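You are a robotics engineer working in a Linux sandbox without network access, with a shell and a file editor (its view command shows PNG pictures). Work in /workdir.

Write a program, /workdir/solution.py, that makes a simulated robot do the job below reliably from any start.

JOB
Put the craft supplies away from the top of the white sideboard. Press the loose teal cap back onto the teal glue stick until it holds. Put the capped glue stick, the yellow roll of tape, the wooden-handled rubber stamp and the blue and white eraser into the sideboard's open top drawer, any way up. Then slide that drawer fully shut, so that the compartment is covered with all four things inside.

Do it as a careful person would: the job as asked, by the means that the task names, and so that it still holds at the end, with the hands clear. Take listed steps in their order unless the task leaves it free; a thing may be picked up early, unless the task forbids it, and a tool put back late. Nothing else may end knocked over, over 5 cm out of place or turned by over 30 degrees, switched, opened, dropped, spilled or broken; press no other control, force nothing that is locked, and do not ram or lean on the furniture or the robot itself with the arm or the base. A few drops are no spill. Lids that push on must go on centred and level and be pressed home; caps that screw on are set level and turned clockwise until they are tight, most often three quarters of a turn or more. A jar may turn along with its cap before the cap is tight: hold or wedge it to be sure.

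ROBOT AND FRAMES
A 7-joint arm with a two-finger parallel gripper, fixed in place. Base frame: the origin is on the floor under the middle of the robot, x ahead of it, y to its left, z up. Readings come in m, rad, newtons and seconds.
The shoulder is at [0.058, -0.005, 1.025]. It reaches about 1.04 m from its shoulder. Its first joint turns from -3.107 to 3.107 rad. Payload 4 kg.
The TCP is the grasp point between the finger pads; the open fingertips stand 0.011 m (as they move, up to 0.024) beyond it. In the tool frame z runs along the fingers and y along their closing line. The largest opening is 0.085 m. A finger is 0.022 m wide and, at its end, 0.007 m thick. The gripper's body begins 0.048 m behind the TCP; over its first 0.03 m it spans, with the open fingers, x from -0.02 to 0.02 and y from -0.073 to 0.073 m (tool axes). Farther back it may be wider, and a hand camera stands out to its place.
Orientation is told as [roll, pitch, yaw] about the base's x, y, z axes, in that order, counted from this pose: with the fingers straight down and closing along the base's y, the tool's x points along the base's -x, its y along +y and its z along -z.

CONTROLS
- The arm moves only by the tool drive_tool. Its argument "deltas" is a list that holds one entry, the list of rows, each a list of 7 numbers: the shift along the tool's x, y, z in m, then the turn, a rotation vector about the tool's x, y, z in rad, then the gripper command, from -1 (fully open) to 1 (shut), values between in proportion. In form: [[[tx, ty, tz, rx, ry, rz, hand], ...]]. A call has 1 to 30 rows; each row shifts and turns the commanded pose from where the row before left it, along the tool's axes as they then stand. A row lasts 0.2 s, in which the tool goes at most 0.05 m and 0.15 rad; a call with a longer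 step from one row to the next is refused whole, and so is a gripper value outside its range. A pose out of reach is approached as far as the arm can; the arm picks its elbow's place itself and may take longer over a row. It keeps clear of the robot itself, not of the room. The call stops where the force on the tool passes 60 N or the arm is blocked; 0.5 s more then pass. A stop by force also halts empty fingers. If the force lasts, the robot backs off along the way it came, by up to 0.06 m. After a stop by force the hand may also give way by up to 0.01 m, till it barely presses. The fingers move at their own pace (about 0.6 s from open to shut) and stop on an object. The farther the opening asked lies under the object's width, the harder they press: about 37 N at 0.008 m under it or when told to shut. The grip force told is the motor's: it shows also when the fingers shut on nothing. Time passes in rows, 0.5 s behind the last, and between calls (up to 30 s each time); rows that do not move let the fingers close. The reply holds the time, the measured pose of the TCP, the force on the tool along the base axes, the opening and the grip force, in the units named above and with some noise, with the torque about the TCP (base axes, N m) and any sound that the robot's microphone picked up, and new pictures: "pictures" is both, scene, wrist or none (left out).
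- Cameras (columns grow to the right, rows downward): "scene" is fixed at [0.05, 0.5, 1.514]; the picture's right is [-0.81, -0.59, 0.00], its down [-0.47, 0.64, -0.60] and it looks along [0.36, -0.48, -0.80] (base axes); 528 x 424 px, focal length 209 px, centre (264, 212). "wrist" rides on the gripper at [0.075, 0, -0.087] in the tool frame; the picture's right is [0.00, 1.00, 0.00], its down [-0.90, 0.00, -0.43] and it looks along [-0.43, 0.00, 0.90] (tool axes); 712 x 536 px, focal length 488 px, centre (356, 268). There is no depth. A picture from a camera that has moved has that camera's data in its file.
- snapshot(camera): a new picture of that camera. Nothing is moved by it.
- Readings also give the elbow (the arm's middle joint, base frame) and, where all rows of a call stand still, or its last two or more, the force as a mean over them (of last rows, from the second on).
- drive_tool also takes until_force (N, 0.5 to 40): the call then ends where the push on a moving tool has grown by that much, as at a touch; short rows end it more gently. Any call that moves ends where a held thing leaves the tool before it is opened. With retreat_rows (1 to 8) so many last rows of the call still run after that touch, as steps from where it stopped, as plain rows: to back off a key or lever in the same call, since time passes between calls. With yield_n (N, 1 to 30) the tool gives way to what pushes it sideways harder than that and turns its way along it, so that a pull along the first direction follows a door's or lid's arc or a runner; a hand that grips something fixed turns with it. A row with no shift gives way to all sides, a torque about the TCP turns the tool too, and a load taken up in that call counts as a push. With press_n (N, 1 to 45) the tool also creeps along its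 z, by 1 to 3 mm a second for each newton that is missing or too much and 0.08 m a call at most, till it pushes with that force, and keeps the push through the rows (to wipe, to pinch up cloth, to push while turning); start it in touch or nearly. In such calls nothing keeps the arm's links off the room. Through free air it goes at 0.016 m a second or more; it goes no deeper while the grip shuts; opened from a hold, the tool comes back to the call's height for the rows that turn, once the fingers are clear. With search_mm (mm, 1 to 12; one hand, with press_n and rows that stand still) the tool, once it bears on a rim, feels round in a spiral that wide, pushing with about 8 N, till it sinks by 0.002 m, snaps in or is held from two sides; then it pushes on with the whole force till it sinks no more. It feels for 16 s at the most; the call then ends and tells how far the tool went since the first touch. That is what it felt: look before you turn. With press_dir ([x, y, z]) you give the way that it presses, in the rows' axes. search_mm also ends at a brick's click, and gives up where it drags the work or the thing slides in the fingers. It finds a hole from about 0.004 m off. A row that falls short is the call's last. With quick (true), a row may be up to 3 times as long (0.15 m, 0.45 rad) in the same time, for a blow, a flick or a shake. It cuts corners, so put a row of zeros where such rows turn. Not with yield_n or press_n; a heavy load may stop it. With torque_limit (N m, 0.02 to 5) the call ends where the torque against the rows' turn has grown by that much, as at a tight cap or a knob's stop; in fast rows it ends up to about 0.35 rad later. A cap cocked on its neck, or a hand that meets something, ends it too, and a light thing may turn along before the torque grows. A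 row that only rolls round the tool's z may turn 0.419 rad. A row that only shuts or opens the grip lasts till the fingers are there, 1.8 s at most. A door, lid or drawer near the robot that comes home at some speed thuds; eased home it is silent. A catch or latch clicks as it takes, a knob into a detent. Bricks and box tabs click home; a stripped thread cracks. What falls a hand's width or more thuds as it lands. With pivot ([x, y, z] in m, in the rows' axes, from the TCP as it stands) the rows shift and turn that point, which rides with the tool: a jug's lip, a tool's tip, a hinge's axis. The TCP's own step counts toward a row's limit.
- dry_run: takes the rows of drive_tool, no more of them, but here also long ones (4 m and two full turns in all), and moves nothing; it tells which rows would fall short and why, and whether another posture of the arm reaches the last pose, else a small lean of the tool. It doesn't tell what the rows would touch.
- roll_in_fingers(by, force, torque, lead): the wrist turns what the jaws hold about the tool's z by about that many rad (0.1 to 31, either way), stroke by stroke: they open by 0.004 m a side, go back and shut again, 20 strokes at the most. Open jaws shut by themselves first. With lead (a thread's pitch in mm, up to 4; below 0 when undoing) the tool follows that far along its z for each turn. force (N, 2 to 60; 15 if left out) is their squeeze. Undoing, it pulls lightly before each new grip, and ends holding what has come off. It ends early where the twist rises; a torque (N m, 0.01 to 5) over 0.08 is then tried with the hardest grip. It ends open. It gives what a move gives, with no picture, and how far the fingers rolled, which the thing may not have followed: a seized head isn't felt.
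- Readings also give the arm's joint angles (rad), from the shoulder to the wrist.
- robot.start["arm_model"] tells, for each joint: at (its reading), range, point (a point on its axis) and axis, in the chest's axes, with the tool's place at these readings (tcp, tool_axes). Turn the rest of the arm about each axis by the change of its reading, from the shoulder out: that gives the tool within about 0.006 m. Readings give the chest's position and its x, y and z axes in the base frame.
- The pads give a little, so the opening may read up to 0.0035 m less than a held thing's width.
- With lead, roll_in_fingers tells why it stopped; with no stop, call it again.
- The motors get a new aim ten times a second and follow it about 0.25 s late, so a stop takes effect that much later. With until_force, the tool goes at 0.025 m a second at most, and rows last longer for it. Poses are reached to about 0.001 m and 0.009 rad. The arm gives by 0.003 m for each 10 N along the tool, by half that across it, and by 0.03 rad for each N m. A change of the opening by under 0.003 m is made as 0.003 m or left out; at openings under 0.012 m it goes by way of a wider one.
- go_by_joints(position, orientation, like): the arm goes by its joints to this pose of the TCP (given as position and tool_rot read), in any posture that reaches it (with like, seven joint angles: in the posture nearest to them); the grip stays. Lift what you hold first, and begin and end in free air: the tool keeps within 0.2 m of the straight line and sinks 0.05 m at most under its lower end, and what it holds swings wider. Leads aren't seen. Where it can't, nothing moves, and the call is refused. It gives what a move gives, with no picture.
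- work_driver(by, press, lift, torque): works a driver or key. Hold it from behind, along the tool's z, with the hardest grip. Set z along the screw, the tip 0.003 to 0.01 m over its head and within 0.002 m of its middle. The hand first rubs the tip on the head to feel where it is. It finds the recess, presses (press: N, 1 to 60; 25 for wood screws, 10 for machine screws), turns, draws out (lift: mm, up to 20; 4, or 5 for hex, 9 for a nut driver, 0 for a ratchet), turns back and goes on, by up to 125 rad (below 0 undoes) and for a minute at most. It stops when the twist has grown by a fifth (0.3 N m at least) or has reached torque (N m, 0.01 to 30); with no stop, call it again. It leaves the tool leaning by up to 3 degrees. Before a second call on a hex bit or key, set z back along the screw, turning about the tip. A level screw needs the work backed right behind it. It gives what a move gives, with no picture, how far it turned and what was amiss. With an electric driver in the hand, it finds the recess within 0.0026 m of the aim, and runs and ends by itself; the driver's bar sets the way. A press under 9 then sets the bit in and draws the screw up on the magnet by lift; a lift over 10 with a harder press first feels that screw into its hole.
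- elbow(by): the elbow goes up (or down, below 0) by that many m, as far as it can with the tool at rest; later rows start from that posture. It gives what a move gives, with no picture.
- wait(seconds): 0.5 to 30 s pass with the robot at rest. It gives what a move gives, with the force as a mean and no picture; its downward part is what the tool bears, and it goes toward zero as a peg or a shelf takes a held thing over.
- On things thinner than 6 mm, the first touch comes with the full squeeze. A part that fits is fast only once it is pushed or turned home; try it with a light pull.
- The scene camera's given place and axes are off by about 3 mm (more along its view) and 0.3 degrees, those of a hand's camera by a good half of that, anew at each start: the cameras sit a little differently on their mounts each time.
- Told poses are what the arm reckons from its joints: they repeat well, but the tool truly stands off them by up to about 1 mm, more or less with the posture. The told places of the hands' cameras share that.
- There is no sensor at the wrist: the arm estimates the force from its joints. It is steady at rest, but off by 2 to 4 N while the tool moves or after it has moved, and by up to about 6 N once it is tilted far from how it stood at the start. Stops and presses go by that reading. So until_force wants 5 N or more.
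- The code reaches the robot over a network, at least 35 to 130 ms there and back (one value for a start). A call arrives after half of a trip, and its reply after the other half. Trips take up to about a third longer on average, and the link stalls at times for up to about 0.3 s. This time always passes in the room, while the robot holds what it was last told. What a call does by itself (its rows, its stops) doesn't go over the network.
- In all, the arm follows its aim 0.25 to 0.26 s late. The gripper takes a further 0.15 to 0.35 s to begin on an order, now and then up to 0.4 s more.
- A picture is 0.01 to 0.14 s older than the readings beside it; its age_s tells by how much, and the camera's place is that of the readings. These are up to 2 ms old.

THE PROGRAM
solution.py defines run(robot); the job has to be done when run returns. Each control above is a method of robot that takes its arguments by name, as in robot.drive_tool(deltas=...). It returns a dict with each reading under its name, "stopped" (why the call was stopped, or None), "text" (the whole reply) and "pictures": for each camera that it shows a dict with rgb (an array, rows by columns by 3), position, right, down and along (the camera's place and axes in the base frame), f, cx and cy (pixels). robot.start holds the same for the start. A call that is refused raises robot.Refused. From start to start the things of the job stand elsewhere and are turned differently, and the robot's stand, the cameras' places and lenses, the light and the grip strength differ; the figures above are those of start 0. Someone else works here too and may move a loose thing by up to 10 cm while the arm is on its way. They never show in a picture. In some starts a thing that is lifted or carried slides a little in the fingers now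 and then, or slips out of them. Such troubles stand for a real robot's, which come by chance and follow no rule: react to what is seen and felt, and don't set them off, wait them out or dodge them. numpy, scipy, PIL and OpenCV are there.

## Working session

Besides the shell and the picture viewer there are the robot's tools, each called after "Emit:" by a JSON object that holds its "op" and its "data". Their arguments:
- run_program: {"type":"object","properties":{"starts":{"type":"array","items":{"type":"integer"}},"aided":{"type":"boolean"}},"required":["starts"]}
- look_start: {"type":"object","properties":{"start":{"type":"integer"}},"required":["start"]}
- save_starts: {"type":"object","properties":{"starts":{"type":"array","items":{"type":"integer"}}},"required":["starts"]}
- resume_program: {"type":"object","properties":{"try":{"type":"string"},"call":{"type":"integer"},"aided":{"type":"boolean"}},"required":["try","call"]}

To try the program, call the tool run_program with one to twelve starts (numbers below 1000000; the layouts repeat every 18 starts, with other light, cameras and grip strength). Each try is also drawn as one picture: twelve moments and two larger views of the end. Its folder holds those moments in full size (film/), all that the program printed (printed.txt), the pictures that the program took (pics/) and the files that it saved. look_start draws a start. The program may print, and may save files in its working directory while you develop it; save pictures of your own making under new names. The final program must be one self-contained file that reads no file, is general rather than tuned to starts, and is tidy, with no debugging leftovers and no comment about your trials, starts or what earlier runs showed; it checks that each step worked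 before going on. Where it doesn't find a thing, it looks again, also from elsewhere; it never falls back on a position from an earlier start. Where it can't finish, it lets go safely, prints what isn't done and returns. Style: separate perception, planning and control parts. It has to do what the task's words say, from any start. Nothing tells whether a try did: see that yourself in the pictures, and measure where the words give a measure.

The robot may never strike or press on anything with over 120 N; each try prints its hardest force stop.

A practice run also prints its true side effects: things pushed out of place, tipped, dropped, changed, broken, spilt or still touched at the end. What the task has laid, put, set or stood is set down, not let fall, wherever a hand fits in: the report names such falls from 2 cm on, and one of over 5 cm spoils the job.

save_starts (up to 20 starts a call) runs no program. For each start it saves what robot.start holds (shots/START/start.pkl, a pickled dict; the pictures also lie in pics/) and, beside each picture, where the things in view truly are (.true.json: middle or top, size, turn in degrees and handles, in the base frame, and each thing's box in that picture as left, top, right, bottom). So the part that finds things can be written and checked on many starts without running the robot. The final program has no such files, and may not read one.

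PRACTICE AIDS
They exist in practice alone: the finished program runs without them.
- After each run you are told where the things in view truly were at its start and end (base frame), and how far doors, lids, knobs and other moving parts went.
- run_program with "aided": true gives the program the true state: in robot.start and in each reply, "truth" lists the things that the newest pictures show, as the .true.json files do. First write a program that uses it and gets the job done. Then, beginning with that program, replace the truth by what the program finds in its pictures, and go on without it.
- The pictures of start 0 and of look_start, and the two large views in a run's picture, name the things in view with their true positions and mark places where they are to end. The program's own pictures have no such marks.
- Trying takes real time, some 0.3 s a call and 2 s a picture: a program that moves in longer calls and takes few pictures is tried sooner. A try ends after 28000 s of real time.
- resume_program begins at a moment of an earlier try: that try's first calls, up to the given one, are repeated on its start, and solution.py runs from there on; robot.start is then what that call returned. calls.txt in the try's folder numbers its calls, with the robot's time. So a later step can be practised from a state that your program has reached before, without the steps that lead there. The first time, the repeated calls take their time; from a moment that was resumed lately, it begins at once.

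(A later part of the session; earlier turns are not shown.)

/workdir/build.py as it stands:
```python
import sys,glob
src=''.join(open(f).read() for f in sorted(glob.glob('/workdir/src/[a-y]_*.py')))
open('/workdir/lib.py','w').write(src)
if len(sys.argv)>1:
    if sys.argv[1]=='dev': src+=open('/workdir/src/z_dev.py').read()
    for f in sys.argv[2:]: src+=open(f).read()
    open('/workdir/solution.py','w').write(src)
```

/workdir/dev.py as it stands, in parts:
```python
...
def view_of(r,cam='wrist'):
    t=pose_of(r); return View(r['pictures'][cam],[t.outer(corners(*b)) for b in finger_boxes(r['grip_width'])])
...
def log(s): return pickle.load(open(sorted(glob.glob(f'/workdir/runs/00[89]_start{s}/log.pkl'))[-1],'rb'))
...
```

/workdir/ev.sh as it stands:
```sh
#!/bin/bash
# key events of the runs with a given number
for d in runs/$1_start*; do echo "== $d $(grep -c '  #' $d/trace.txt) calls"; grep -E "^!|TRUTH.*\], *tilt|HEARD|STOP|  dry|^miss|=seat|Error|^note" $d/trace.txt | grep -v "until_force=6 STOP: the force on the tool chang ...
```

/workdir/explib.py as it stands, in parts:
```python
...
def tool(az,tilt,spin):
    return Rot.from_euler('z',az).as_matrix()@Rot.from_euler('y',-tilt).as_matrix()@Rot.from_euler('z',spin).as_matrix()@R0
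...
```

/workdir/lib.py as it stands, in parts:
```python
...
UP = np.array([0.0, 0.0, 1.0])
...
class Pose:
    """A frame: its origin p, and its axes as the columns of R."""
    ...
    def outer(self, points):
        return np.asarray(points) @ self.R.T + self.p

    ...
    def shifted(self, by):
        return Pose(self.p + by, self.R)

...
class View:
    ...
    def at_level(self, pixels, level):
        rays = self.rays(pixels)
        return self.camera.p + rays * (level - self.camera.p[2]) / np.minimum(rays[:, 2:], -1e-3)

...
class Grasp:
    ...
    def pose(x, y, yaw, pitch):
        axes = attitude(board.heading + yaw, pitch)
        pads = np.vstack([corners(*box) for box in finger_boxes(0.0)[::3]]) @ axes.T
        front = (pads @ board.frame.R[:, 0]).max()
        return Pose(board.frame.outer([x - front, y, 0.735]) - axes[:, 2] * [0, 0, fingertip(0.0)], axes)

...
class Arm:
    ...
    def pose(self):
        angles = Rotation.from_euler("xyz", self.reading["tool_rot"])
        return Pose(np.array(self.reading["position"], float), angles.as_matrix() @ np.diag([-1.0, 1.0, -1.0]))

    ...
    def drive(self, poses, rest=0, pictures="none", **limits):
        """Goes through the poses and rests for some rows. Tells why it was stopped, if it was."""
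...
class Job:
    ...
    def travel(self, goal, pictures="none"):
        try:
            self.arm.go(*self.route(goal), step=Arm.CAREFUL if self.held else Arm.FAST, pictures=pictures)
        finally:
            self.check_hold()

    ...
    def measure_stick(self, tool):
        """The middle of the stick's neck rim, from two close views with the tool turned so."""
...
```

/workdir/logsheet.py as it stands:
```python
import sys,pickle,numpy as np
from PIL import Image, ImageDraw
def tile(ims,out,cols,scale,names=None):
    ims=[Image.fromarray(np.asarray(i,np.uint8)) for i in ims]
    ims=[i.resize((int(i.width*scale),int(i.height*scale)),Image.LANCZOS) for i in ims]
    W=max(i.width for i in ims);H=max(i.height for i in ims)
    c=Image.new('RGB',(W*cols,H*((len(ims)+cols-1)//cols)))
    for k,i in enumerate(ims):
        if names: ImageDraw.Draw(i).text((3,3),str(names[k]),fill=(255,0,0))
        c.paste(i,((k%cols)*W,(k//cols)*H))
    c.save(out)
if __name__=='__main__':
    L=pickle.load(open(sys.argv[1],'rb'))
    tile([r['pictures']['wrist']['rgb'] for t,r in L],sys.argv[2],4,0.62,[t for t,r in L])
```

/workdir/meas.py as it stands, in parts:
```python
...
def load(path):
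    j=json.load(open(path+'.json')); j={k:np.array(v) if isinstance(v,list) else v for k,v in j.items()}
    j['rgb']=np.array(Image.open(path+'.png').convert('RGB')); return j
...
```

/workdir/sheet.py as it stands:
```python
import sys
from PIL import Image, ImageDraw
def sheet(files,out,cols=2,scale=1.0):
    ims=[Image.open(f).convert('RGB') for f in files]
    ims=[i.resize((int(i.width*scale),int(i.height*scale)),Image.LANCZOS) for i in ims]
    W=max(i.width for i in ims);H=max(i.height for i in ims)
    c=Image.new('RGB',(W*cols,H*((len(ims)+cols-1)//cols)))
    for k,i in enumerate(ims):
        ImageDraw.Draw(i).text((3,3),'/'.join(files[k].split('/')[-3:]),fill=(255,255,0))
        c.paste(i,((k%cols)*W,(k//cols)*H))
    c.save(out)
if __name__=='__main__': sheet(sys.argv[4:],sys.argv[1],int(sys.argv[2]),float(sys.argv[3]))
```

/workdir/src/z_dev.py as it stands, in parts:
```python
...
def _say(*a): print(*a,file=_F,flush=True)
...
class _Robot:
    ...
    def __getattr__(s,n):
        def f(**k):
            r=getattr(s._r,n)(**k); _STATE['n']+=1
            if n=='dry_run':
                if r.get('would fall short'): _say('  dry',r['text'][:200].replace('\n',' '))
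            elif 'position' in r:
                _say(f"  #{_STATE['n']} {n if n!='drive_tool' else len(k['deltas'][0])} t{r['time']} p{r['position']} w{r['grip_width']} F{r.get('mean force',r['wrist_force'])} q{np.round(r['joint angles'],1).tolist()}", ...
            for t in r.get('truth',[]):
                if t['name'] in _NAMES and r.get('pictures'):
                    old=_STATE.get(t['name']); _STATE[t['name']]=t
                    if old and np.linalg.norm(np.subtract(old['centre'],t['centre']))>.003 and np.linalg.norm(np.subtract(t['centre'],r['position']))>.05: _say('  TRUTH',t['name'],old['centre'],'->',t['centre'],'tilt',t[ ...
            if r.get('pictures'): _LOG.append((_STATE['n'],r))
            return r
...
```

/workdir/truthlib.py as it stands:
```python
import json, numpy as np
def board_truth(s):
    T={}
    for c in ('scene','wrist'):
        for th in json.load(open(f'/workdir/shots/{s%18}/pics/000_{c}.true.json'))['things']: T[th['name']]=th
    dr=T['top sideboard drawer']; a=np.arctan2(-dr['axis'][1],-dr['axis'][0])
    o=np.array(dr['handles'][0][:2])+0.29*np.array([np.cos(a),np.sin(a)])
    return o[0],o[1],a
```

Emit:
{"op": "run_program", "data": {"starts": [1,2,3,4,5,6], "aided": true}}

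```text
start 1: the program ran to its end; ended at 266 s after 111 calls; force stops 0; side effects: none; picture: runs/012_start1/film.png
truly, at the start (base frame, m): glue stick middle [0.349, 0.629, 0.842], turned -129.0 degrees; washi tape roll middle [0.436, 0.687, 0.807], turned -28.0 degrees; top sideboard drawer inside top [0.219, 0.601, 0.576], turned -45.0 degrees; rubber stamp middle [0.475, 0.604, 0.839], turned -125.0 degrees; eraser middle [0.599, 0.667, 0.806], turned -18.0 degrees; top sideboard drawer middle [0.176, 0.557, 0.628], slid to 0.28 (shut 0.0, open 0.348)
truly, at the end (base frame, m): top sideboard drawer middle [0.374, 0.755, 0.628], slid to -0.0 (shut 0.0, open 0.348); kitchen scale tare button middle [0.231, 0.776, 0.819], slid to -0.0 (shut 0.0, open 0.002); kitchen scale middle [0.252, 0.876, 0.809], turned -45.0 degrees; measuring jug middle [0.521, 0.848, 0.872], turned -15.0 degrees; sponge middle [0.593, 0.437, 0.816]
truly, parts that move: top sideboard drawer slides from 0 (shut) to 348 (open) mm: 280 at the start, -0 to 280 on the way, -0 at the end; kitchen scale tare button slides from 0 (shut) to 2 (open) mm: -0 at the start, -0 to -0 on the way, -0 at the end; book press platen slides from 0 (shut) to 56 (open) mm: 0 at the start, 0 to 0 on the way, 0 at the end; Advent journal cover turns from 0 (shut) to 175 (open) degrees: -0 at the start, -0 to -0 on the way, -0 at the end; middle sideboard drawer slides from 0 (shut) to 348 (open) mm: 0 at the start, 0 to 0 on the way, 0 at the end; left sideboard door turns from 0 (shut) to 108 (open) degrees: 0 at the start, 0 to 0 on the way, 0 at the end; right sideboard door turns from 0 (shut) to 108 (open) degrees: 0 at the start, 0 to 0 on the way, 0 at the end

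start 2: the program ran to its end; ended at 142 s after 82 calls; force stops 0; side effects: none; picture: runs/012_start2/film.png
truly, at the start (base frame, m): glue stick middle [0.686, 0.237, 0.842], turned -101.0 degrees; washi tape roll middle [0.897, 0.041, 0.807], turned -6.0 degrees; top sideboard drawer inside top [0.58, 0.27, 0.576], turned -90.0 degrees; rubber stamp middle [0.81, -0.151, 0.839], turned 100.0 degrees; eraser middle [0.722, 0.092, 0.806], turned 46.0 degrees; top sideboard drawer middle [0.518, 0.27, 0.628], slid to 0.28 (shut 0.0, open 0.348); glue stick cap middle [0.73, 0.157, 0.812], turned 0.0 degrees
truly, at the end (base frame, m): glue stick middle [0.685, 0.237, 0.842], turned -101.0 degrees; washi tape roll middle [0.897, 0.041, 0.807], turned -6.0 degrees; top sideboard drawer inside top [0.58, 0.27, 0.576], turned -90.0 degrees; rubber stamp middle [0.81, -0.151, 0.839], turned 100.0 degrees; eraser middle [0.722, 0.092, 0.806], turned 46.0 degrees; top sideboard drawer middle [0.518, 0.27, 0.628], slid to 0.28 (shut 0.0, open 0.348); glue stick cap middle [0.682, 0.236, 0.884], turned -52.0 degrees; kitchen scale tare button middle [0.712, 0.392, 0.819], slid to -0.0 (shut 0.0, open 0.002); measuring jug middle [0.968, 0.237, 0.872], turned -60.0 degrees; kitchen scale middle [0.798, 0.447, 0.809], turned -90.0 degrees; art brush middle [1.0, 0.052, 0.926], turned 50.0 degrees; water mister trigger middle [1.008, 0.478, 0.98], turned to -0.0 degrees (shut 0.0, open 20.0)
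truly, parts that move: top sideboard drawer slides from 0 (shut) to 348 (open) mm: 280 at the start, 280 to 280 on the way, 280 at the end; kitchen scale tare button slides from 0 (shut) to 2 (open) mm: -0 at the start, -0 to -0 on the way, -0 at the end; water mister trigger turns from 0 (shut) to 20 (open) degrees: -0 at the start, -0 to -0 on the way, -0 at the end; book press platen slides from 0 (shut) to 56 (open) mm: 0 at the start, 0 to 0 on the way, 0 at the end; Advent journal cover turns from 0 (shut) to 175 (open) degrees: -0 at the start, -0 to -0 on the way, -0 at the end
Trying again: the cap would not go onto the stick.
Trying again: the cap is not where it was.
)
         ~~~~^^^^^^^^^^^^^^^
  File "solution.py", line 1368, in run
    Job(robot).run()
    ~~~~~~~~~~~~~~^^
  File "solution.py", line 1390, in g
    try: r=f(*a,**k)
           ~^^^^^^^^
  File "solution.py", line 1356, in run
    self.persist(self.cap_stick)
    ~~~~~~~~~~~~^^^^^^^^^^^^^^^^
  File "solution.py", line 1352, in persist
    raise Trouble("gave up")
<run_path>.Trouble: gave up

start 3: the program ran to its end; ended at 215 s after 89 calls; force stops 0; side effects: eraser was let fall 4 cm into its place; picture: runs/012_start3/film.png
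truly, at the start (base frame, m): glue stick middle [0.63, 0.351, 0.842], turned -23.0 degrees; washi tape roll middle [0.77, 0.376, 0.807], turned -82.0 degrees; top sideboard drawer inside top [0.53, 0.42, 0.576], turned -90.0 degrees; rubber stamp middle [0.694, 0.161, 0.839], turned -135.0 degrees; eraser middle [0.893, 0.21, 0.806], turned 80.0 degrees; top sideboard drawer middle [0.468, 0.42, 0.628], slid to 0.28 (shut 0.0, open 0.348)
truly, at the end (base frame, m): top sideboard drawer middle [0.748, 0.42, 0.628], slid to -0.0 (shut 0.0, open 0.348); kitchen scale middle [0.777, 0.69, 0.809], turned -90.0 degrees; sponge middle [0.678, 0.04, 0.816]; measuring jug middle [0.946, 0.48, 0.872], turned -60.0 degrees
truly, parts that move: top sideboard drawer slides from 0 (shut) to 348 (open) mm: 280 at the start, -0 to 280 on the way, -0 at the end; kitchen scale tare button slides from 0 (shut) to 2 (open) mm: -0 at the start, -0 to -0 on the way, -0 at the end; water mister trigger turns from 0 (shut) to 20 (open) degrees: -0 at the start, -0 to -0 on the way, -0 at the end; Advent journal cover turns from 0 (shut) to 175 (open) degrees: -0 at the start, -0 to -0 on the way, -0 at the end; middle sideboard drawer slides from 0 (shut) to 348 (open) mm: 0 at the start, 0 to 0 on the way, 0 at the end
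Trying again: the eraser slipped out of the fingers.

start 4: the program ran to its end; ended at 198 s after 81 calls; force stops 0; side effects: none; picture: runs/012_start4/film.png
truly, at the start (base frame, m): glue stick middle [0.769, -0.139, 0.842], turned -13.0 degrees; washi tape roll middle [0.676, -0.243, 0.807], turned 78.0 degrees; top sideboard drawer inside top [0.601, -0.148, 0.576], turned -135.0 degrees; rubber stamp middle [0.583, -0.355, 0.839], turned -110.0 degrees; eraser middle [0.611, -0.536, 0.806], turned 173.0 degrees; top sideboard drawer middle [0.557, -0.105, 0.628], slid to 0.28 (shut 0.0, open 0.348); sponge middle [0.437, -0.522, 0.816]; glue stick cap middle [0.723, -0.298, 0.812], turned -45.0 degrees
truly, at the end (base frame, m): top sideboard drawer middle [0.756, -0.303, 0.628], slid to -0.0 (shut 0.0, open 0.348); kitchen scale tare button middle [0.876, -0.119, 0.819], slid to -0.0 (shut 0.0, open 0.002); kitchen scale middle [0.976, -0.141, 0.809], turned -135.0 degrees; sponge middle [0.437, -0.522, 0.816]
truly, parts that move: top sideboard drawer slides from 0 (shut) to 348 (open) mm: 280 at the start, -0 to 280 on the way, -0 at the end; kitchen scale tare button slides from 0 (shut) to 2 (open) mm: -0 at the start, -0 to -0 on the way, -0 at the end; Advent journal cover turns from 0 (shut) to 175 (open) degrees: -0 at the start, -0 to -0 on the way, -0 at the end; right sideboard door turns from 0 (shut) to 108 (open) degrees: 0 at the start, 0 to 0 on the way, 0 at the end
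Trying again: stopped in row 22: the held thing left the tool; the commanded pose is now the measured one.

start 5: the program ran to its end; ended at 189 s after 73 calls; force stops 0; side effects: none; picture: runs/012_start5/film.png
truly, at the start (base frame, m): glue stick middle [0.382, 0.624, 0.842], turned 138.0 degrees; washi tape roll middle [0.434, 0.604, 0.807], turned -31.0 degrees; top sideboard drawer inside top [0.219, 0.53, 0.576], turned -45.0 degrees; rubber stamp middle [0.477, 0.472, 0.839], turned -92.0 degrees; top sideboard drawer middle [0.176, 0.487, 0.628], slid to 0.28 (shut 0.0, open 0.348)
truly, at the end (base frame, m): top sideboard drawer middle [0.374, 0.685, 0.628], slid to -0.0 (shut 0.0, open 0.348); kitchen scale tare button middle [0.211, 0.725, 0.819], slid to -0.0 (shut 0.0, open 0.002); kitchen scale middle [0.233, 0.825, 0.809], turned -45.0 degrees; measuring jug middle [0.501, 0.797, 0.872], turned -15.0 degrees; sponge middle [0.593, 0.366, 0.816]
truly, parts that move: top sideboard drawer slides from 0 (shut) to 348 (open) mm: 280 at the start, -0 to 280 on the way, -0 at the end; kitchen scale tare button slides from 0 (shut) to 2 (open) mm: -0 at the start, -0 to -0 on the way, -0 at the end; Advent journal cover turns from 0 (shut) to 175 (open) degrees: -0 at the start, -0 to -0 on the way, -0 at the end; middle sideboard drawer slides from 0 (shut) to 348 (open) mm: 0 at the start, 0 to 0 on the way, 0 at the end; right sideboard door turns from 0 (shut) to 108 (open) degrees: 0 at the start, 0 to 0 on the way, 0 at the end

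start 6: the program ran to its end; ended at 200 s after 76 calls; force stops 0; side effects: none; picture: runs/012_start6/film.png
truly, at the start (base frame, m): glue stick middle [0.401, 0.614, 0.842], turned 151.0 degrees; top sideboard drawer inside top [0.219, 0.53, 0.576], turned -45.0 degrees; rubber stamp middle [0.581, 0.494, 0.839], turned -38.0 degrees; eraser middle [0.689, 0.291, 0.806], turned 13.0 degrees; top sideboard drawer middle [0.176, 0.487, 0.628], slid to 0.28 (shut 0.0, open 0.348)
truly, at the end (base frame, m): top sideboard drawer middle [0.374, 0.685, 0.628], slid to -0.0 (shut 0.0, open 0.348); kitchen scale tare button middle [0.254, 0.682, 0.819], slid to -0.0 (shut 0.0, open 0.002); kitchen scale middle [0.276, 0.782, 0.809], turned -45.0 degrees; measuring jug middle [0.544, 0.754, 0.872], turned -15.0 degrees; sponge middle [0.593, 0.366, 0.816]
truly, parts that move: top sideboard drawer slides from 0 (shut) to 348 (open) mm: 280 at the start, -0 to 280 on the way, -0 at the end; kitchen scale tare button slides from 0 (shut) to 2 (open) mm: -0 at the start, -0 to -0 on the way, -0 at the end; book press platen slides from 0 (shut) to 56 (open) mm: 0 at the start, 0 to 0 on the way, 0 at the end; Advent journal cover turns from 0 (shut) to 175 (open) degrees: -0 at the start, -0 to -0 on the way, -0 at the end; middle sideboard drawer slides from 0 (shut) to 348 (open) mm: 0 at the start, 0 to 0 on the way, 0 at the end; right sideboard door turns from 0 (shut) to 108 (open) degrees: 0 at the start, 0 to 0 on the way, 0 at the end
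~^^
  File "solution.py", line 1390, in g
    try: r=f(*a,**k)
           ~^^^^^^^^
  File "solution.py", line 1341, in shut_drawer
    arm.go(arm.aim.shifted(0.2 * UP))
    ~~~~~~^^^^^^^^^^^^^^^^^^^^^^^^^^^
  File "solution.py", line 1014, in go
    raise Stopped(why)
<run_path>.Stopped: stopped in row 5: the arm was blocked (arm near the robot's body); the commanded pose is now the measured one
```

```bash
cd /workdir && ./ev.sh 012
```

```text
== runs/012_start1 102 calls
(-0.29 -0.28 17.4) (-0.19 -0.24 12.4) (-0.25 0.17 6.6) (-0.42 0.31 2.6) (-0.2 0.55 -0.27) =seat_cap False
(-0.2 0.12 18.11) (-0.06 -0.15 11.61) (-0.4 0.13 7.21) (-0.55 0.5 2.31) (-0.37 0.21 -0.47) =seat_cap False
(-0.51 -0.09 17.8) (-0.64 -0.26 12.5) (0.08 0.6 6.5) (0.59 -0.27 2.8) (0.08 0.68 -0.37) =seat_cap False
(-0.51 0.13 17.5) (-0.64 -0.05 12.0) (0.23 0.01 6.7) (0.14 -0.03 2.0) (-0.05 0.41 -0.18) =seat_cap False
(0.15 0.15 17.2) (-0.26 -0.14 12.2) (0.08 0.11 7.5) (0.51 -0.58 2.0) (-0.13 -0.1 -4.2) =seat_cap True
  #57 7 t109.0 p[0.3478,0.6268,0.8951] w0.0256 until_force=18 STOP: force HEARD:snap g25.5 
  #109 11 t262.6 p[0.2508,0.6341,0.7531] w0.0 until_force=15 STOP: force HEARD:click g16.1 
== runs/012_start2 80 calls
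(-0.6 0.37 18.6) (-0.08 0.28 11.7) (-0.31 0.26 6.8) (0.03 -0.29 1.8) (-0.02 0.52 -1.18) =seat_cap False
(-0.3 0.17 18.11) (0.08 0.03 11.71) (-0.18 0.32 6.91) (-0.31 0.26 2.51) (-0.27 0.63 -1.06) =seat_cap False
(0.04 -0.1 17.71) (0.15 -0.36 12.11) (0.05 -0.01 7.31) (-0.21 0.42 1.81) (-0.31 1.08 -0.96) =seat_cap False
(-0.2 -0.24 17.91) (-0.11 -0.59 11.61) (-0.39 -0.07 7.32) (-0.41 0.15 2.12) (0.07 0.59 -1.26) =seat_cap False
(-0.2 -0.43 17.81) (-0.04 -0.47 11.61) (-0.06 -0.25 7.31) (0.13 0.22 2.21) (0.31 0.64 -1.26) =seat_cap False
(-0.04 -0.57 17.91) (-0.04 -0.57 11.91) (-0.02 0.28 7.61) (0.07 0.25 1.71) (0.04 1.09 -1.26) =seat_cap False
(0.05 -0.85 17.71) (0.07 0.01 12.01) (-0.34 -0.07 7.32) (-0.35 -0.26 1.31) (0.5 0.36 -1.07) =seat_cap False
!cap_stick Trouble the cap would not go onto the stick
!pick Trouble the cap is not where it was
!cap_stick Trouble the cap is not where it was
!run Trouble gave up
== runs/012_start3 80 calls
(-0.59 0.32 17.62) (-0.04 -0.5 11.72) (-0.34 -0.42 6.82) (-0.07 -0.36 2.62) (0.2 1.21 -0.55) =seat_cap False
(-0.36 -0.49 17.92) (-0.1 -0.06 12.02) (-0.34 -0.26 7.32) (-0.12 -0.29 1.72) (0.13 -0.08 -3.38) =seat_cap True
  #30 7 t64.8 p[0.6265,0.348,0.8908] w0.0252 until_force=18 STOP: force HEARD:snap g30.3 
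  #72 11 t172.1 p[0.4888,0.2639,0.7434] w0.0 STOP: the held thing left the tool; the commanded pose is now the measured  HEARD:thud g2.7 
!set_down Trouble the eraser slipped out of the fingers
!stow Trouble the eraser slipped out of the fingers
  #87 11 t211.5 p[0.5764,0.4195,0.7536] w0.0 until_force=15 STOP: force HEARD:click g24.3 
== runs/012_start4 72 calls
(0.53 0.06 17.7) (-0.61 0.15 12.0) (0.41 -0.37 7.2) (-0.59 0.05 1.1) (0.22 0.69 -0.28) =seat_cap False
(0.19 -0.21 18.3) (0.15 -0.01 11.3) (0.22 0.2 7.4) (0.25 0.01 2.3) (-0.02 -0.15 -4.2) =seat_cap True
  #29 7 t60.8 p[0.7662,-0.1382,0.8955] w0.0256 until_force=18 STOP: force HEARD:snap g22.0 
  #44 22 t90.7 p[0.5116,-0.1779,0.6332] w0.0304 STOP: the held thing left the tool; the commanded pose is now the measured   g0.1 
!set_down Stopped stopped in row 22: the held thing left the tool; the commanded pose is now the measured one
!stow Stopped stopped in row 22: the held thing left the tool; the commanded pose is now the measured one
  #79 10 t194.2 p[0.6333,-0.1813,0.7536] w0.0 until_force=15 STOP: force HEARD:click g15.8 
== runs/012_start5 64 calls
(-0.01 -0.41 18.02) (-0.48 0.48 11.52) (-0.21 -0.28 7.92) (-0.09 -0.1 1.62) (-0.28 0.03 -4.38) =seat_cap True
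  #20 7 t45.9 p[0.3816,0.6225,0.8951] w0.0265 until_force=18 STOP: force HEARD:snap g27.7 
  #71 10 t184.9 p[0.2522,0.5637,0.7534] w0.0 until_force=15 STOP: force HEARD:click g18.1 
== runs/012_start6 67 calls
  #2 13 t3.0 p[-0.0595,0.3771,1.1246] w0.0853 STOP: the arm was blocked (arm near the robot's body); the commanded pose i  g0.0 
(0.18 0.93 17.7) (-0.02 0.48 12.2) (-0.25 -0.34 7.1) (-0.23 -0.56 2.0) (0.77 0.55 -4.1) =seat_cap True
  #21 7 t46.5 p[0.4022,0.6151,0.8957] w0.0265 until_force=18 STOP: force HEARD:snap g40.4 
  #74 10 t193.4 p[0.2501,0.5648,0.7525] w0.0 until_force=15 STOP: force HEARD:click g29.6 
  #76 7 t200.2 p[0.207,0.5225,0.8755] w0.0 STOP: the arm was blocked (arm near the robot's body); the commanded pose i  g29.2 
!shut_drawer Stopped stopped in row 5: the arm was blocked (arm near the robot's body); the commanded pose is now the measured one
!run Stopped stopped in row 5: the arm was blocked (arm near the robot's body); the commanded pose is now the measured one
```

```bash
cd /workdir && f(){ sed -E 's/, /,/g' | cut -c1-190; }; grep -n "" runs/012_start3/trace.txt | grep -A16 ">stow _ eraser" | grep -v "find\|locate" | f; grep -A22 "#69" runs/012_start3/trace.txt | grep "#\|TRUTH\|find" | f; echo; grep -B5 -A8 "#44" runs/012_start4/trace.txt | grep "#\|TRUTH\|find" | f; echo; head -8 runs/012_start6/trace.txt | grep "#"| f; grep "#7[3-6]" runs/012_start6/trace.txt | f; grep -h "=measure_stick" runs/012_start[12]/trace.txt | f; ls runs/012_start6/film; python sheet.py v/a.png 3 0.9 runs/012_start6/pics/000_scene.png $(ls runs/012_start6/film/*.png | tail -3 | head -2)
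```

```text
160:>stow _ eraser
163:>pick _ eraser
166:=plan_grasps [<grasp <[0.889,0.2124,0.8239] [-0.12,0.75,0.0]> 0.062 0.085> <grasp <[0.8903,0.2122,0.8243] [-0.12,0.65,-0.0]> 0.062 0.085> ..]
167:=can_do True
168:  #65 17 t138.2 p[0.8582,0.2176,0.9242] w0.0853 F[-0.14,0.9,0.53] q[0.7,1.0,0.7,1.0,-0.3,0.6,-0.4]   g0.0 PIC15
169:  TRUTH rubber stamp [0.694,0.161,0.839] -> [0.491,0.501,0.614] tilt 0
170:>refresh _ [_] eraser
175:=refresh <eraser [0.8915,0.2077,0.806] up1.00 L0.73>
176:=plan_grasps [<grasp <[0.8869,0.2086,0.8239] [-0.18,0.75,0.0]> 0.062 0.085> <grasp <[0.8881,0.2083,0.8243] [-0.18,0.65,-0.0]> 0.062 0.085> ..]
--
192:>stow _ eraser
194:>survey _
195:  #76 17 t181.7 p[0.5929,0.0993,1.0959] w0.02 F[-0.31,0.83,-0.27] q[1.1,0.1,1.0,1.9,-0.1,0.4,-0.0]   g0.0 PIC17
196:  TRUTH eraser [0.893,0.207,0.806] -> [0.489,0.264,0.581] tilt 0
197:  #77 10 t184.3 p[0.5961,0.3099,1.0949] w0.02 F[-0.24,0.66,-1.94] q[1.3,0.4,0.9,1.6,-0.1,0.5,-0.2]   g0.0 PIC18
198:  #78 10 t186.9 p[0.6001,0.5262,1.0948] w0.02 F[-0.02,0.05,-1.09] q[1.3,0.7,0.7,1.1,-0.2,0.8,-0.4]   g0.2 PIC19
200:>inspect_drawer _
201:  #79 10 t189.5 p[0.4583,0.4766,0.9243] w0.02 F[-0.71,0.3,-0.71] q[1.4,0.7,0.6,1.6,-0.2,0.6,-0.3]   g0.0 PIC20
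202:  #80 8 t191.7 p[0.4476,0.3233,0.9162] w0.02 F[0.46,0.63,-2.1] q[1.4,0.4,0.8,2.1,-0.2,0.2,-0.3]   g0.0 PIC21
208:>inspect_drawer _
  #69 5 t144.9 p[0.8878,0.2083,0.8259] w0.062 F[-0.5,-0.95,1.8] q[0.6,1.2,0.7,0.9,-0.3,0.5,-0.5]   g29.7 PIC16
  #71 30 t170.5 p[0.4887,0.2626,0.8294] w0.062 F[0.9,-0.5,3.6] q[1.3,1.4,1.3,1.1,-0.5,1.6,-1.9]   g29.8 
  #72 11 t172.1 p[0.4888,0.2639,0.7434] w0.0 F[0.5,-0.7,2.9] q[1.3,1.5,1.2,1.1,-0.6,1.6,-1.9] STOP: the held thing left the tool; the commanded pose is now the measured  HEARD:thud g2.7 
  #73 5 t174.1 p[0.489,0.2635,0.7432] w0.02 F[0.78,-0.51,2.74] q[1.3,1.5,1.2,1.1,-0.6,1.6,-1.9]   g0.0 
  #74 6 t175.8 p[0.4887,0.2642,0.7842] w0.02 F[-0.2,-0.5,3.5] q[1.3,1.4,1.2,1.1,-0.6,1.6,-1.9]   g0.0 
  #75 6 t177.6 p[0.4891,0.2637,0.9104] w0.02 F[1.18,-0.08,3.53] q[1.3,1.3,1.3,1.0,-0.4,1.8,-1.8]   g0.1 
  #76 17 t181.7 p[0.5929,0.0993,1.0959] w0.02 F[-0.31,0.83,-0.27] q[1.1,0.1,1.0,1.9,-0.1,0.4,-0.0]   g0.0 PIC17
  TRUTH eraser [0.893,0.207,0.806] -> [0.489,0.264,0.581] tilt 0
  #77 10 t184.3 p[0.5961,0.3099,1.0949] w0.02 F[-0.24,0.66,-1.94] q[1.3,0.4,0.9,1.6,-0.1,0.5,-0.2]   g0.0 PIC18
  #78 10 t186.9 p[0.6001,0.5262,1.0948] w0.02 F[-0.02,0.05,-1.09] q[1.3,0.7,0.7,1.1,-0.2,0.8,-0.4]   g0.2 PIC19
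=find None
  #79 10 t189.5 p[0.4583,0.4766,0.9243] w0.02 F[-0.71,0.3,-0.71] q[1.4,0.7,0.6,1.6,-0.2,0.6,-0.3]   g0.0 PIC20
  #80 8 t191.7 p[0.4476,0.3233,0.9162] w0.02 F[0.46,0.63,-2.1] q[1.4,0.4,0.8,2.1,-0.2,0.2,-0.3]   g0.0 PIC21

  #41 6 t83.5 p[0.6712,-0.2449,0.8276] w0.0673 F[0.4,-1.1,0.0] q[-0.4,0.9,-0.0,1.3,0.0,0.7,0.0] until_force=8   g0.1 
  #42 5 t85.4 p[0.6711,-0.2448,0.8274] w0.0416 F[0.36,-1.08,-0.04] q[-0.4,0.9,-0.0,1.3,0.0,0.7,0.0]   g22.1 PIC12
  #44 22 t90.7 p[0.5116,-0.1779,0.6332] w0.0304 F[0.29,-0.45,-0.75] q[-0.4,1.0,-0.0,2.0,0.1,-0.1,0.1] STOP: the held thing left the tool; the commanded pose is now the measured   g0.1 
  #45 5 t92.8 p[0.5116,-0.1778,0.6331] w0.0503 F[-0.03,-0.35,-0.33] q[-0.4,1.0,-0.0,2.0,0.1,-0.1,0.1]   g0.0 
  #46 6 t94.6 p[0.5115,-0.1776,0.6734] w0.0503 F[0.6,-0.6,-0.5] q[-0.4,0.9,-0.0,2.0,0.1,-0.0,0.1]   g0.1 
  #47 8 t96.8 p[0.5113,-0.1775,0.9108] w0.0503 F[0.38,-0.77,-0.03] q[-0.5,0.4,-0.1,1.8,0.0,0.6,0.1]   g0.0 

  #1 12 t1.6 p[-0.015,0.379,1.1224] w0.0853 F[-0.3,-1.2,-1.3] q[1.5,0.2,-0.4,1.4,0.1,1.6,1.3]   g0.0 
  #2 13 t3.0 p[-0.0595,0.3771,1.1246] w0.0853 F[0.5,1.1,-0.2] q[1.5,0.2,-0.4,1.4,-0.0,1.5,1.0] STOP: the arm was blocked (arm near the robot's body); the commanded pose i  g0.0 
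  #3 19 t7.4 p[0.1699,0.4584,1.1332] w0.0853 F[-0.08,-0.23,-0.33] q[1.3,0.0,-0.2,1.7,0.3,0.9,-0.6]   g0.1 PIC1
  #73 6 t191.0 p[0.2285,0.5431,0.7534] w0.0 F[-4.0,-1.1,-0.7] q[2.1,1.1,0.9,2.0,0.8,-0.3,-1.8]   g30.4 
  #74 10 t193.4 p[0.2501,0.5648,0.7525] w0.0 F[-1.3,-2.2,1.3] q[2.0,1.1,0.9,2.0,0.8,-0.3,-1.8] until_force=15 STOP: the force on the tool changed by as much as was asked; the commanded  HEAR
  #75 5 t195.0 p[0.2087,0.5231,0.7528] w0.0 F[-0.32,2.04,1.36] q[2.2,1.1,1.0,2.1,0.7,-0.4,-1.8]   g29.3 
  #76 7 t200.2 p[0.207,0.5225,0.8755] w0.0 F[-1.5,-0.7,0.7] q[2.1,0.7,0.8,2.1,-0.8,0.0,0.1] STOP: the arm was blocked (arm near the robot's body); the commanded pose i  g29.2 
=measure_stick [0.349,0.6295,0.877]
=measure_stick [0.3491,0.6295,0.8765]
=measure_stick [0.349,0.6295,0.8769]
=measure_stick [0.349,0.6292,0.8763]
=measure_stick [0.349,0.6293,0.8767]
=measure_stick [0.6833,0.2377,0.8755]
=measure_stick [0.6834,0.2378,0.8753]
=measure_stick [0.6833,0.2379,0.876]
=measure_stick [0.6831,0.2377,0.876]
=measure_stick [0.6828,0.2378,0.8754]
=measure_stick [0.6825,0.2376,0.8754]
=measure_stick [0.6826,0.2376,0.8753]
00_0s.png
01_15s.png
02_34s.png
03_46s.png
04_60s.png
05_71s.png
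06_93s.png
07_108s.png
08_124s.png
09_153s.png
10_183s.png
11_200s.png
```

View /workdir/v/a.png

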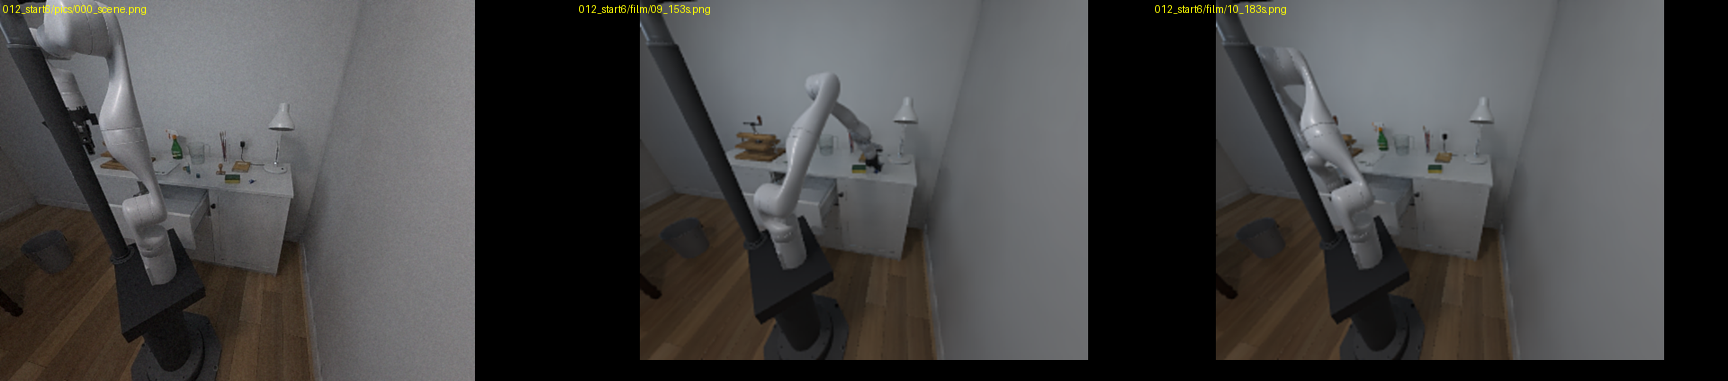

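```bash
cd /workdir && head -4 runs/012_start6/calls.txt | cut -c1-400; tail -2 runs/012_start6/calls.txt | cut -c1-400; python - <<'E'
from dev import *
for s in (6,7,1,5,0,9,13):
    d=pickle.load(open(f'shots/{s}/start.pkl','rb')); print(s,d['elbow'],d['pictures']['scene']['position'])
L=log(7); v=view_of(L[2][1]); 
for px in ([205,430],[200,432]): print(v.at_level(np.array(px,float),0.76),v.at_level(np.array(px,float),0.72))
for px in ([315,280],[490,485],[170,480]): print('corner',v.at_level(np.array(px,float),0.74))
E
python sheet.py v/a.png 4 0.8 shots/7/pics/000_scene.png shots/9/pics/000_scene.png shots/10/pics/000_scene.png shots/15/pics/000_scene.png
```

```text
1 1.6 s drive_tool
2 3.0 s drive_tool
3 7.4 s drive_tool
4 12.4 s drive_tool
75 195.0 s drive_tool
76 200.2 s drive_tool
6 [0.0711, 0.0791, 1.4382] [ 0.05  -0.5    1.354]
7 [0.1211, 0.0889, 1.432] [ 0.22  -0.5    1.354]
1 [0.0748, 0.0439, 1.4431] [ 0.22  -0.5    1.354]
5 [0.077, 0.0101, 1.445] [ 0.05  -0.5    1.354]
0 [0.2361, -0.0649, 1.402] [0.05  0.5   1.514]
9 [0.135, 0.035, 1.4369] [ 0.22  -0.65   1.354]
13 [0.1719, -0.174, 1.392] [ 0.22  -0.65   1.354]
[[-0.0365  0.182   0.76  ]] [[-0.0734  0.1622  0.72  ]]
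[[-0.0433  0.1835  0.76  ]] [[-0.0809  0.1638  0.72  ]]
corner [[0.1833 0.2429 0.74  ]]
corner [[ 0.1647 -0.1253  0.74  ]]
corner [[-0.1524  0.1412  0.74  ]]
```

View /workdir/v/a.png

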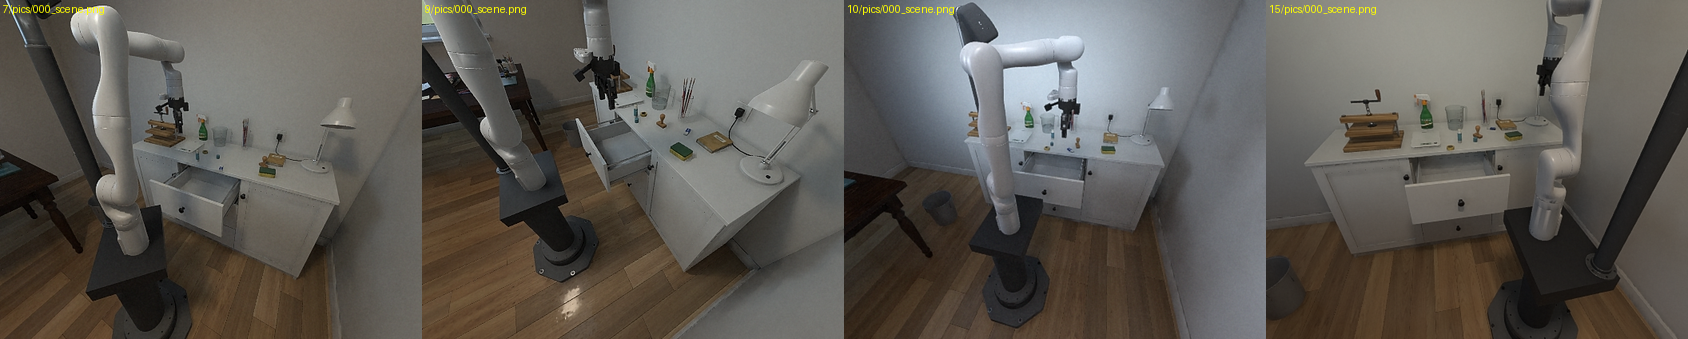

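```bash
cd /workdir && python - <<'E'
s=open('src/z_dev.py').read()
s=s.replace("            for t in r.get('truth',[]):","""                extra=[l for l in r['text'].split('\\n') if not l.startswith(('time','position','tool_rot','wrist_force','mean force','torque','grip_w','grasp_f','joint','elbow','chest','heard','picture','scene','wrist'))]
                if extra and not (r['stopped'] and extra==[r['stopped']]): _say('  TEXT',' | '.join(extra)[:260])
            for t in r.get('truth',[]):""")
open('src/z_dev.py','w').write(s)
E
cat > x_peck.py <<'E'

def _seat(self,tool,foot,rim):
    arm=self.arm; ey=tool[:,1]; ex=np.cross(UP,ey); out=[]
    rel=lambda: np.round(np.array([ex,ey,UP])@(arm.pose.outer(foot)-rim)*1e3,2)
    self.travel(Pose(rim+0.03*UP-tool@foot,tool))
    for i in range(8):
        arm.drive([arm.aim.shifted(-0.002*UP)],1); _say('down',rel())
    for i in range(3):
        arm.drive([],3); _say('rest',rel())
    for y in np.array([0,.4,-.4,.8,-.8])*1e-3:
        self.travel(Pose(rim+0.02*UP-tool@foot,tool))
        for x in np.array([-1.6,-1.2,-.8,-.4,0,.4,.8])*1e-3:
            off=x*ex+y*ey
            arm.drive([Pose(rim+off+h*UP-tool@foot,tool) for h in (.007,.007)],0)
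            arm.drive([Pose(rim+off+h*UP-tool@foot,tool) for h in (.004,.0012)],1); a=rel()
            arm.drive([Pose(rim+off+h*UP-tool@foot,tool) for h in (-.001,-.0035)],1); b=rel()
            _say('peck',round(x*1e3,1),round(y*1e3,1),*a,*b,arm.force)
            arm.drive([Pose(rim+off+h*UP-tool@foot,tool) for h in (0,.004,.007)],0)
        arm.drive([arm.aim.shifted(0.012*UP)],0)
        new=self.measure_stick(tool); _say('moved',np.round(np.array([ex,ey,UP])@(new-rim)*1e3,2)); rim=new
    raise SystemError
Job.seat_cap=_seat
E
python build.py dev x_peck.py
```

```text
(no output)
```

Emit:
{"op": "run_program", "data": {"starts": [2,1], "aided": true}}

```text
start 2: the program ran to its end; ended at 250 s after 186 calls; force stops 0; side effects: glue stick/cap is still touched; picture: runs/013_start2/film.png
truly, at the start (base frame, m): glue stick middle [0.686, 0.237, 0.842], turned -101.0 degrees; washi tape roll middle [0.897, 0.041, 0.807], turned -6.0 degrees; top sideboard drawer inside top [0.58, 0.27, 0.576], turned -90.0 degrees; rubber stamp middle [0.81, -0.151, 0.839], turned 100.0 degrees; eraser middle [0.722, 0.092, 0.806], turned 46.0 degrees; top sideboard drawer middle [0.518, 0.27, 0.628], slid to 0.28 (shut 0.0, open 0.348); glue stick cap middle [0.73, 0.157, 0.812], turned 0.0 degrees
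truly, at the end (base frame, m): glue stick middle [0.682, 0.236, 0.842], turned -101.0 degrees; washi tape roll middle [0.897, 0.041, 0.807], turned -6.0 degrees; top sideboard drawer inside top [0.58, 0.27, 0.576], turned -90.0 degrees; rubber stamp middle [0.81, -0.151, 0.839], turned 100.0 degrees; eraser middle [0.722, 0.092, 0.806], turned 46.0 degrees; top sideboard drawer middle [0.518, 0.27, 0.628], slid to 0.28 (shut 0.0, open 0.348); glue stick cap middle [0.671, 0.185, 0.916], turned -51.0 degrees; measuring jug middle [0.968, 0.237, 0.872], turned -60.0 degrees; kitchen scale middle [0.798, 0.447, 0.809], turned -90.0 degrees; sponge middle [0.728, -0.11, 0.816]; art brush middle [0.972, 0.05, 0.924], turned 94.0 degrees; art brush middle [0.983, 0.057, 0.926], turned 98.0 degrees; art brush middle [1.0, 0.052, 0.926], turned 50.0 degrees; tall glass middle [0.986, 0.035, 0.875], turned 0.0 degrees; thread spool middle [0.431, 0.168, 0.597], turned -88.0 degrees; Advent journal cover middle [0.938, -0.131, 0.819], turned to -0.0 degrees (shut 0.0, open 175.0)
truly, parts that move: top sideboard drawer slides from 0 (shut) to 348 (open) mm: 280 at the start, 280 to 280 on the way, 280 at the end; kitchen scale tare button slides from 0 (shut) to 2 (open) mm: -0 at the start, -0 to -0 on the way, -0 at the end; water mister trigger turns from 0 (shut) to 20 (open) degrees: -0 at the start, -0 to -0 on the way, -0 at the end; book press platen slides from 0 (shut) to 56 (open) mm: 0 at the start, 0 to 0 on the way, 0 at the end; Advent journal cover turns from 0 (shut) to 175 (open) degrees: -0 at the start, -0 to -0 on the way, -0 at the end
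self.cap_stick)
    ~~~~~~~~~~~~^^^^^^^^^^^^^^^^
  File "solution.py", line 1348, in persist
    return step(*arguments)
  File "solution.py", line 1390, in g
    try: r=f(*a,**k)
           ~^^^^^^^^
  File "solution.py", line 1299, in cap_stick
    if self.seat_cap(tool, foot, rim):
       ~~~~~~~~~~~~~^^^^^^^^^^^^^^^^^
  File "solution.py", line 1443, in _seat
    raise SystemError
SystemError

start 1: the program ran to its end; ended at 298 s after 199 calls; force stops 0; side effects: glue stick/cap is still touched; picture: runs/013_start1/film.png
truly, at the start (base frame, m): glue stick middle [0.349, 0.629, 0.842], turned -129.0 degrees; washi tape roll middle [0.436, 0.687, 0.807], turned -28.0 degrees; top sideboard drawer inside top [0.219, 0.601, 0.576], turned -45.0 degrees; rubber stamp middle [0.475, 0.604, 0.839], turned -125.0 degrees; eraser middle [0.599, 0.667, 0.806], turned -18.0 degrees; top sideboard drawer middle [0.176, 0.557, 0.628], slid to 0.28 (shut 0.0, open 0.348)
truly, at the end (base frame, m): glue stick middle [0.344, 0.601, 0.842], turned -126.0 degrees; washi tape roll middle [0.436, 0.687, 0.807], turned -28.0 degrees; top sideboard drawer inside top [0.219, 0.601, 0.576], turned -45.0 degrees; rubber stamp middle [0.476, 0.604, 0.839], turned -124.0 degrees; eraser middle [0.599, 0.667, 0.806], turned -18.0 degrees; top sideboard drawer middle [0.176, 0.557, 0.628], slid to 0.28 (shut 0.0, open 0.348); glue stick cap middle [0.384, 0.582, 0.911], turned 66.0 degrees; sponge middle [0.593, 0.437, 0.816]; measuring jug middle [0.521, 0.848, 0.872], turned -15.0 degrees; tall glass middle [0.677, 0.718, 0.875], turned 45.0 degrees; kitchen scale middle [0.252, 0.876, 0.809], turned -45.0 degrees; Advent journal cover middle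 [0.756, 0.57, 0.819], turned to -0.0 degrees (shut 0.0, open 175.0); Advent journal middle [0.755, 0.572, 0.81], turned -45.0 degrees
truly, parts that move: top sideboard drawer slides from 0 (shut) to 348 (open) mm: 280 at the start, 280 to 280 on the way, 280 at the end; kitchen scale tare button slides from 0 (shut) to 2 (open) mm: -0 at the start, -0 to -0 on the way, -0 at the end; book press platen slides from 0 (shut) to 56 (open) mm: 0 at the start, 0 to 0 on the way, 0 at the end; Advent journal cover turns from 0 (shut) to 175 (open) degrees: -0 at the start, -0 to -0 on the way, -0 at the end
Trying again: the cap slipped out of the fingers.
self.cap_stick)
    ~~~~~~~~~~~~^^^^^^^^^^^^^^^^
  File "solution.py", line 1348, in persist
    return step(*arguments)
  File "solution.py", line 1390, in g
    try: r=f(*a,**k)
           ~^^^^^^^^
  File "solution.py", line 1299, in cap_stick
    if self.seat_cap(tool, foot, rim):
       ~~~~~~~~~~~~~^^^^^^^^^^^^^^^^^
  File "solution.py", line 1443, in _seat
    raise SystemError
SystemError
```

```bash
cd /workdir && for s in 2 1; do grep -E "^(down|rest|moved)" runs/013_start$s/trace.txt | tr '\n' ' '; echo; grep "^peck" runs/013_start$s/trace.txt | awk '{printf "[%s %s|%s %s|%s %s %s%s] ",$2,$3,$4,$5,$7,$8,$9,($9<-2.3?" IN":""); if(NR%7==0) print ""}'; done; grep -h TEXT runs/013*/trace.txt | head -3
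```

```text
down [-0.69 -1.33 27.78] down [-0.37 -1.31 25.78] down [-0.54 -1.16 23.88] down [-0.7  -1.01 21.68] down [-0.57 -1.06 19.48] down [-0.18 -1.23 17.68] down [-0.35 -1.07 15.38] down [-0.31 -1.16 13.38] rest [-0.18 -1.22 13.78] rest [-0.18 -1.22 13.68] rest [-0.18 -1.22 13.78] moved [-3.16 -0.86  0.15] moved [ 0.41 -0.32 -0.61] moved [ 0.39 -0.2   0.39] moved [-1.83  0.4   0.45] moved [ 0.09  0.05 -0.94] 
[-1.6 0.0|-0.77 -1.07|0.56 -1.48 5.2] [-1.2 0.0|-0.48 -1.68|0.42 -1.74 5.3] [-0.8 0.0|-0.54 -1.81|1.19 -2.08 5.5] [-0.4 0.0|-0.02 -1.5|0.99 -1.8 5.2] [0.0 0.0|0.19 -1.74|1.11 -1.62 5.29] [0.4 0.0|0.46 -1.63|1.63 -1.3 5.29] [0.8 0.0|1.36 -1.17|0.28 -1.49 -2.17] 
[-1.6 0.4|-1.63 -0.79|0.42 -1.13 4.85] [-1.2 0.4|-1.76 -0.6|0.24 -0.67 4.85] [-0.8 0.4|-1.19 -0.7|0.42 -1.14 5.25] [-0.4 0.4|-1.08 -0.98|0.85 -0.98 5.06] [0.0 0.4|-0.58 -0.88|0.79 -1.4 4.93] [0.4 0.4|-0.49 -1.39|0.64 -1.57 4.93] [0.8 0.4|-0.24 -1.21|0.98 -1.3 5.03] 
[-1.6 -0.4|-1.98 -1.6|-0.37 -2.03 5.76] [-1.2 -0.4|-2.3 -2.15|-0.63 -2.46 5.56] [-0.8 -0.4|-1.91 -1.78|-0.05 -2.15 5.47] [-0.4 -0.4|-1.13 -2.12|0.19 -2.22 5.55] [0.0 -0.4|-1.31 -2.2|0.08 -1.94 5.55] [0.4 -0.4|-1.03 -1.54|0.21 -1.46 5.55] [0.8 -0.4|-1.07 -1.46|0.68 -1.28 5.45] 
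[-1.6 0.8|-1.06 0.65|0.3 0.8 4.96] [-1.2 0.8|-0.17 1.26|1.1 0.65 4.86] [-0.8 0.8|-1.18 1.03|-0.72 1.09 -2.02] [-0.4 0.8|-1.22 1.13|-0.75 1.19 -2.02] [0.0 0.8|-1.18 1.03|-0.55 0.94 -2.02] [0.4 0.8|-0.35 0.82|-0.11 1.03 -1.83] [0.8 0.8|-0.5 0.66|-0.22 0.77 -2.03] 
[-1.6 -0.8|-2.04 -0.92|-0.6 -1.02 3.26] [-1.2 -0.8|-1.73 -0.9|-0.69 -1.05 3.46] [-0.8 -0.8|-1.69 -0.99|-0.75 -1.18 3.46] [-0.4 -0.8|-1.26 -1.25|-0.21 -1.18 3.36] [0.0 -0.8|-1.13 -1.28|-0.15 -1.59 3.26] [0.4 -0.8|-1.31 -1.71|0.25 -1.6 3.47] [0.8 -0.8|-0.88 -1.3|0.48 -1.62 3.37] 
down [ 0.34 -0.93 28.09] down [ 0.34 -0.93 26.09] down [ 0.52 -1.01 23.89] down [ 0.56 -0.91 21.89] down [ 0.43 -0.96 19.79] down [ 0.74 -0.99 18.19] down [ 0.25 -0.87 16.39] down [ 0.12 -1.14 14.29] rest [ 0.21 -1.18 14.59] rest [ 0.21 -1.18 14.49] rest [ 0.21 -1.18 14.49] moved [-0.39 -0.06 -0.39] moved [-6.38  3.01  0.85] moved [-5.5   1.49  0.32] moved [-8.    1.61 -0.99] moved [-6.84  0.69  1.59] 
[-1.6 0.0|-0.9 -1.07|-1.84 -0.79 -3.81 IN] [-1.2 0.0|-0.61 -1.42|-1.25 -0.94 -3.71 IN] [-0.8 0.0|-0.54 -1.02|-1.19 -0.85 -3.31 IN] [-0.4 0.0|0.01 -1.26|-0.64 -1.1 -3.41 IN] [0.0 0.0|0.32 -1.29|0.07 -0.98 -3.31 IN] [0.4 0.0|-0.02 -0.95|0.25 -1.06 -3.11 IN] [0.8 0.0|0.38 -0.8|0.83 -0.99 -3.41 IN] 
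[-1.6 0.4|-0.99 -0.36|-1.44 -0.45 -3.62 IN] [-1.2 0.4|-1.16 -0.5|-1.42 -0.63 -3.92 IN] [-0.8 0.4|-0.95 -0.72|-1.14 -0.63 -3.01 IN] [-0.4 0.4|-0.37 -0.87|-0.33 -0.55 -3.61 IN] [0.0 0.4|-0.21 -1.27|-0.13 -1.08 -3.21 IN] [0.4 0.4|0.06 -0.41|0.46 -0.25 -3.21 IN] [0.8 0.4|0.84 -0.86|0.97 -0.81 -3.41 IN] 
[-1.6 -0.4|-1.31 -1.46|-1.74 -1.61 -2.67 IN] [-1.2 -0.4|-1.75 -1.17|-1.27 -1.05 -3.07 IN] [-0.8 -0.4|-0.98 -1.4|-0.72 -1.29 -3.27 IN] [-0.4 -0.4|-1.21 -1.41|-0.45 -1.42 -3.97 IN] [0.0 -0.4|-0.41 -1.11|-0.2 -0.87 -3.47 IN] [0.4 -0.4|-0.27 -1.28|0.22 -1.16 -3.77 IN] [0.8 -0.4|0.21 -0.95|0.22 -1.16 -3.37 IN] 
[-1.6 0.8|-1.69 -0.42|-1.33 -0.41 0.33] [-1.2 0.8|-1.93 -0.56|-2.03 -0.29 -3.49 IN] [-0.8 0.8|-1.85 -0.15|-1.59 -0.05 -3.79 IN] [-0.4 0.8|-1.45 -0.23|-1.19 0.1 -3.59 IN] [0.0 0.8|-0.45 -0.45|-1.14 -0.03 -3.69 IN] [0.4 0.8|-0.6 -0.06|-0.56 0.04 -3.39 IN] [0.8 0.8|0.2 0.02|-0.05 -0.52 -3.49 IN] 
[-1.6 -0.8|-1.51 -1.95|-2.53 -2.12 -3.29 IN] [-1.2 -0.8|-1.47 -1.95|-1.87 -1.87 -3.89 IN] [-0.8 -0.8|-2.41 -1.86|-1.5 -2.26 -3.49 IN] [-0.4 -0.8|-1.61 -1.78|-1.25 -1.71 -3.49 IN] [0.0 -0.8|-0.94 -1.75|-0.99 -1.61 -3.49 IN] [0.4 -0.8|-1.07 -1.8|-0.49 -1.73 -3.59 IN] [0.8 -0.8|-0.49 -1.73|0.05 -1.75 -3.39 IN] 
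```

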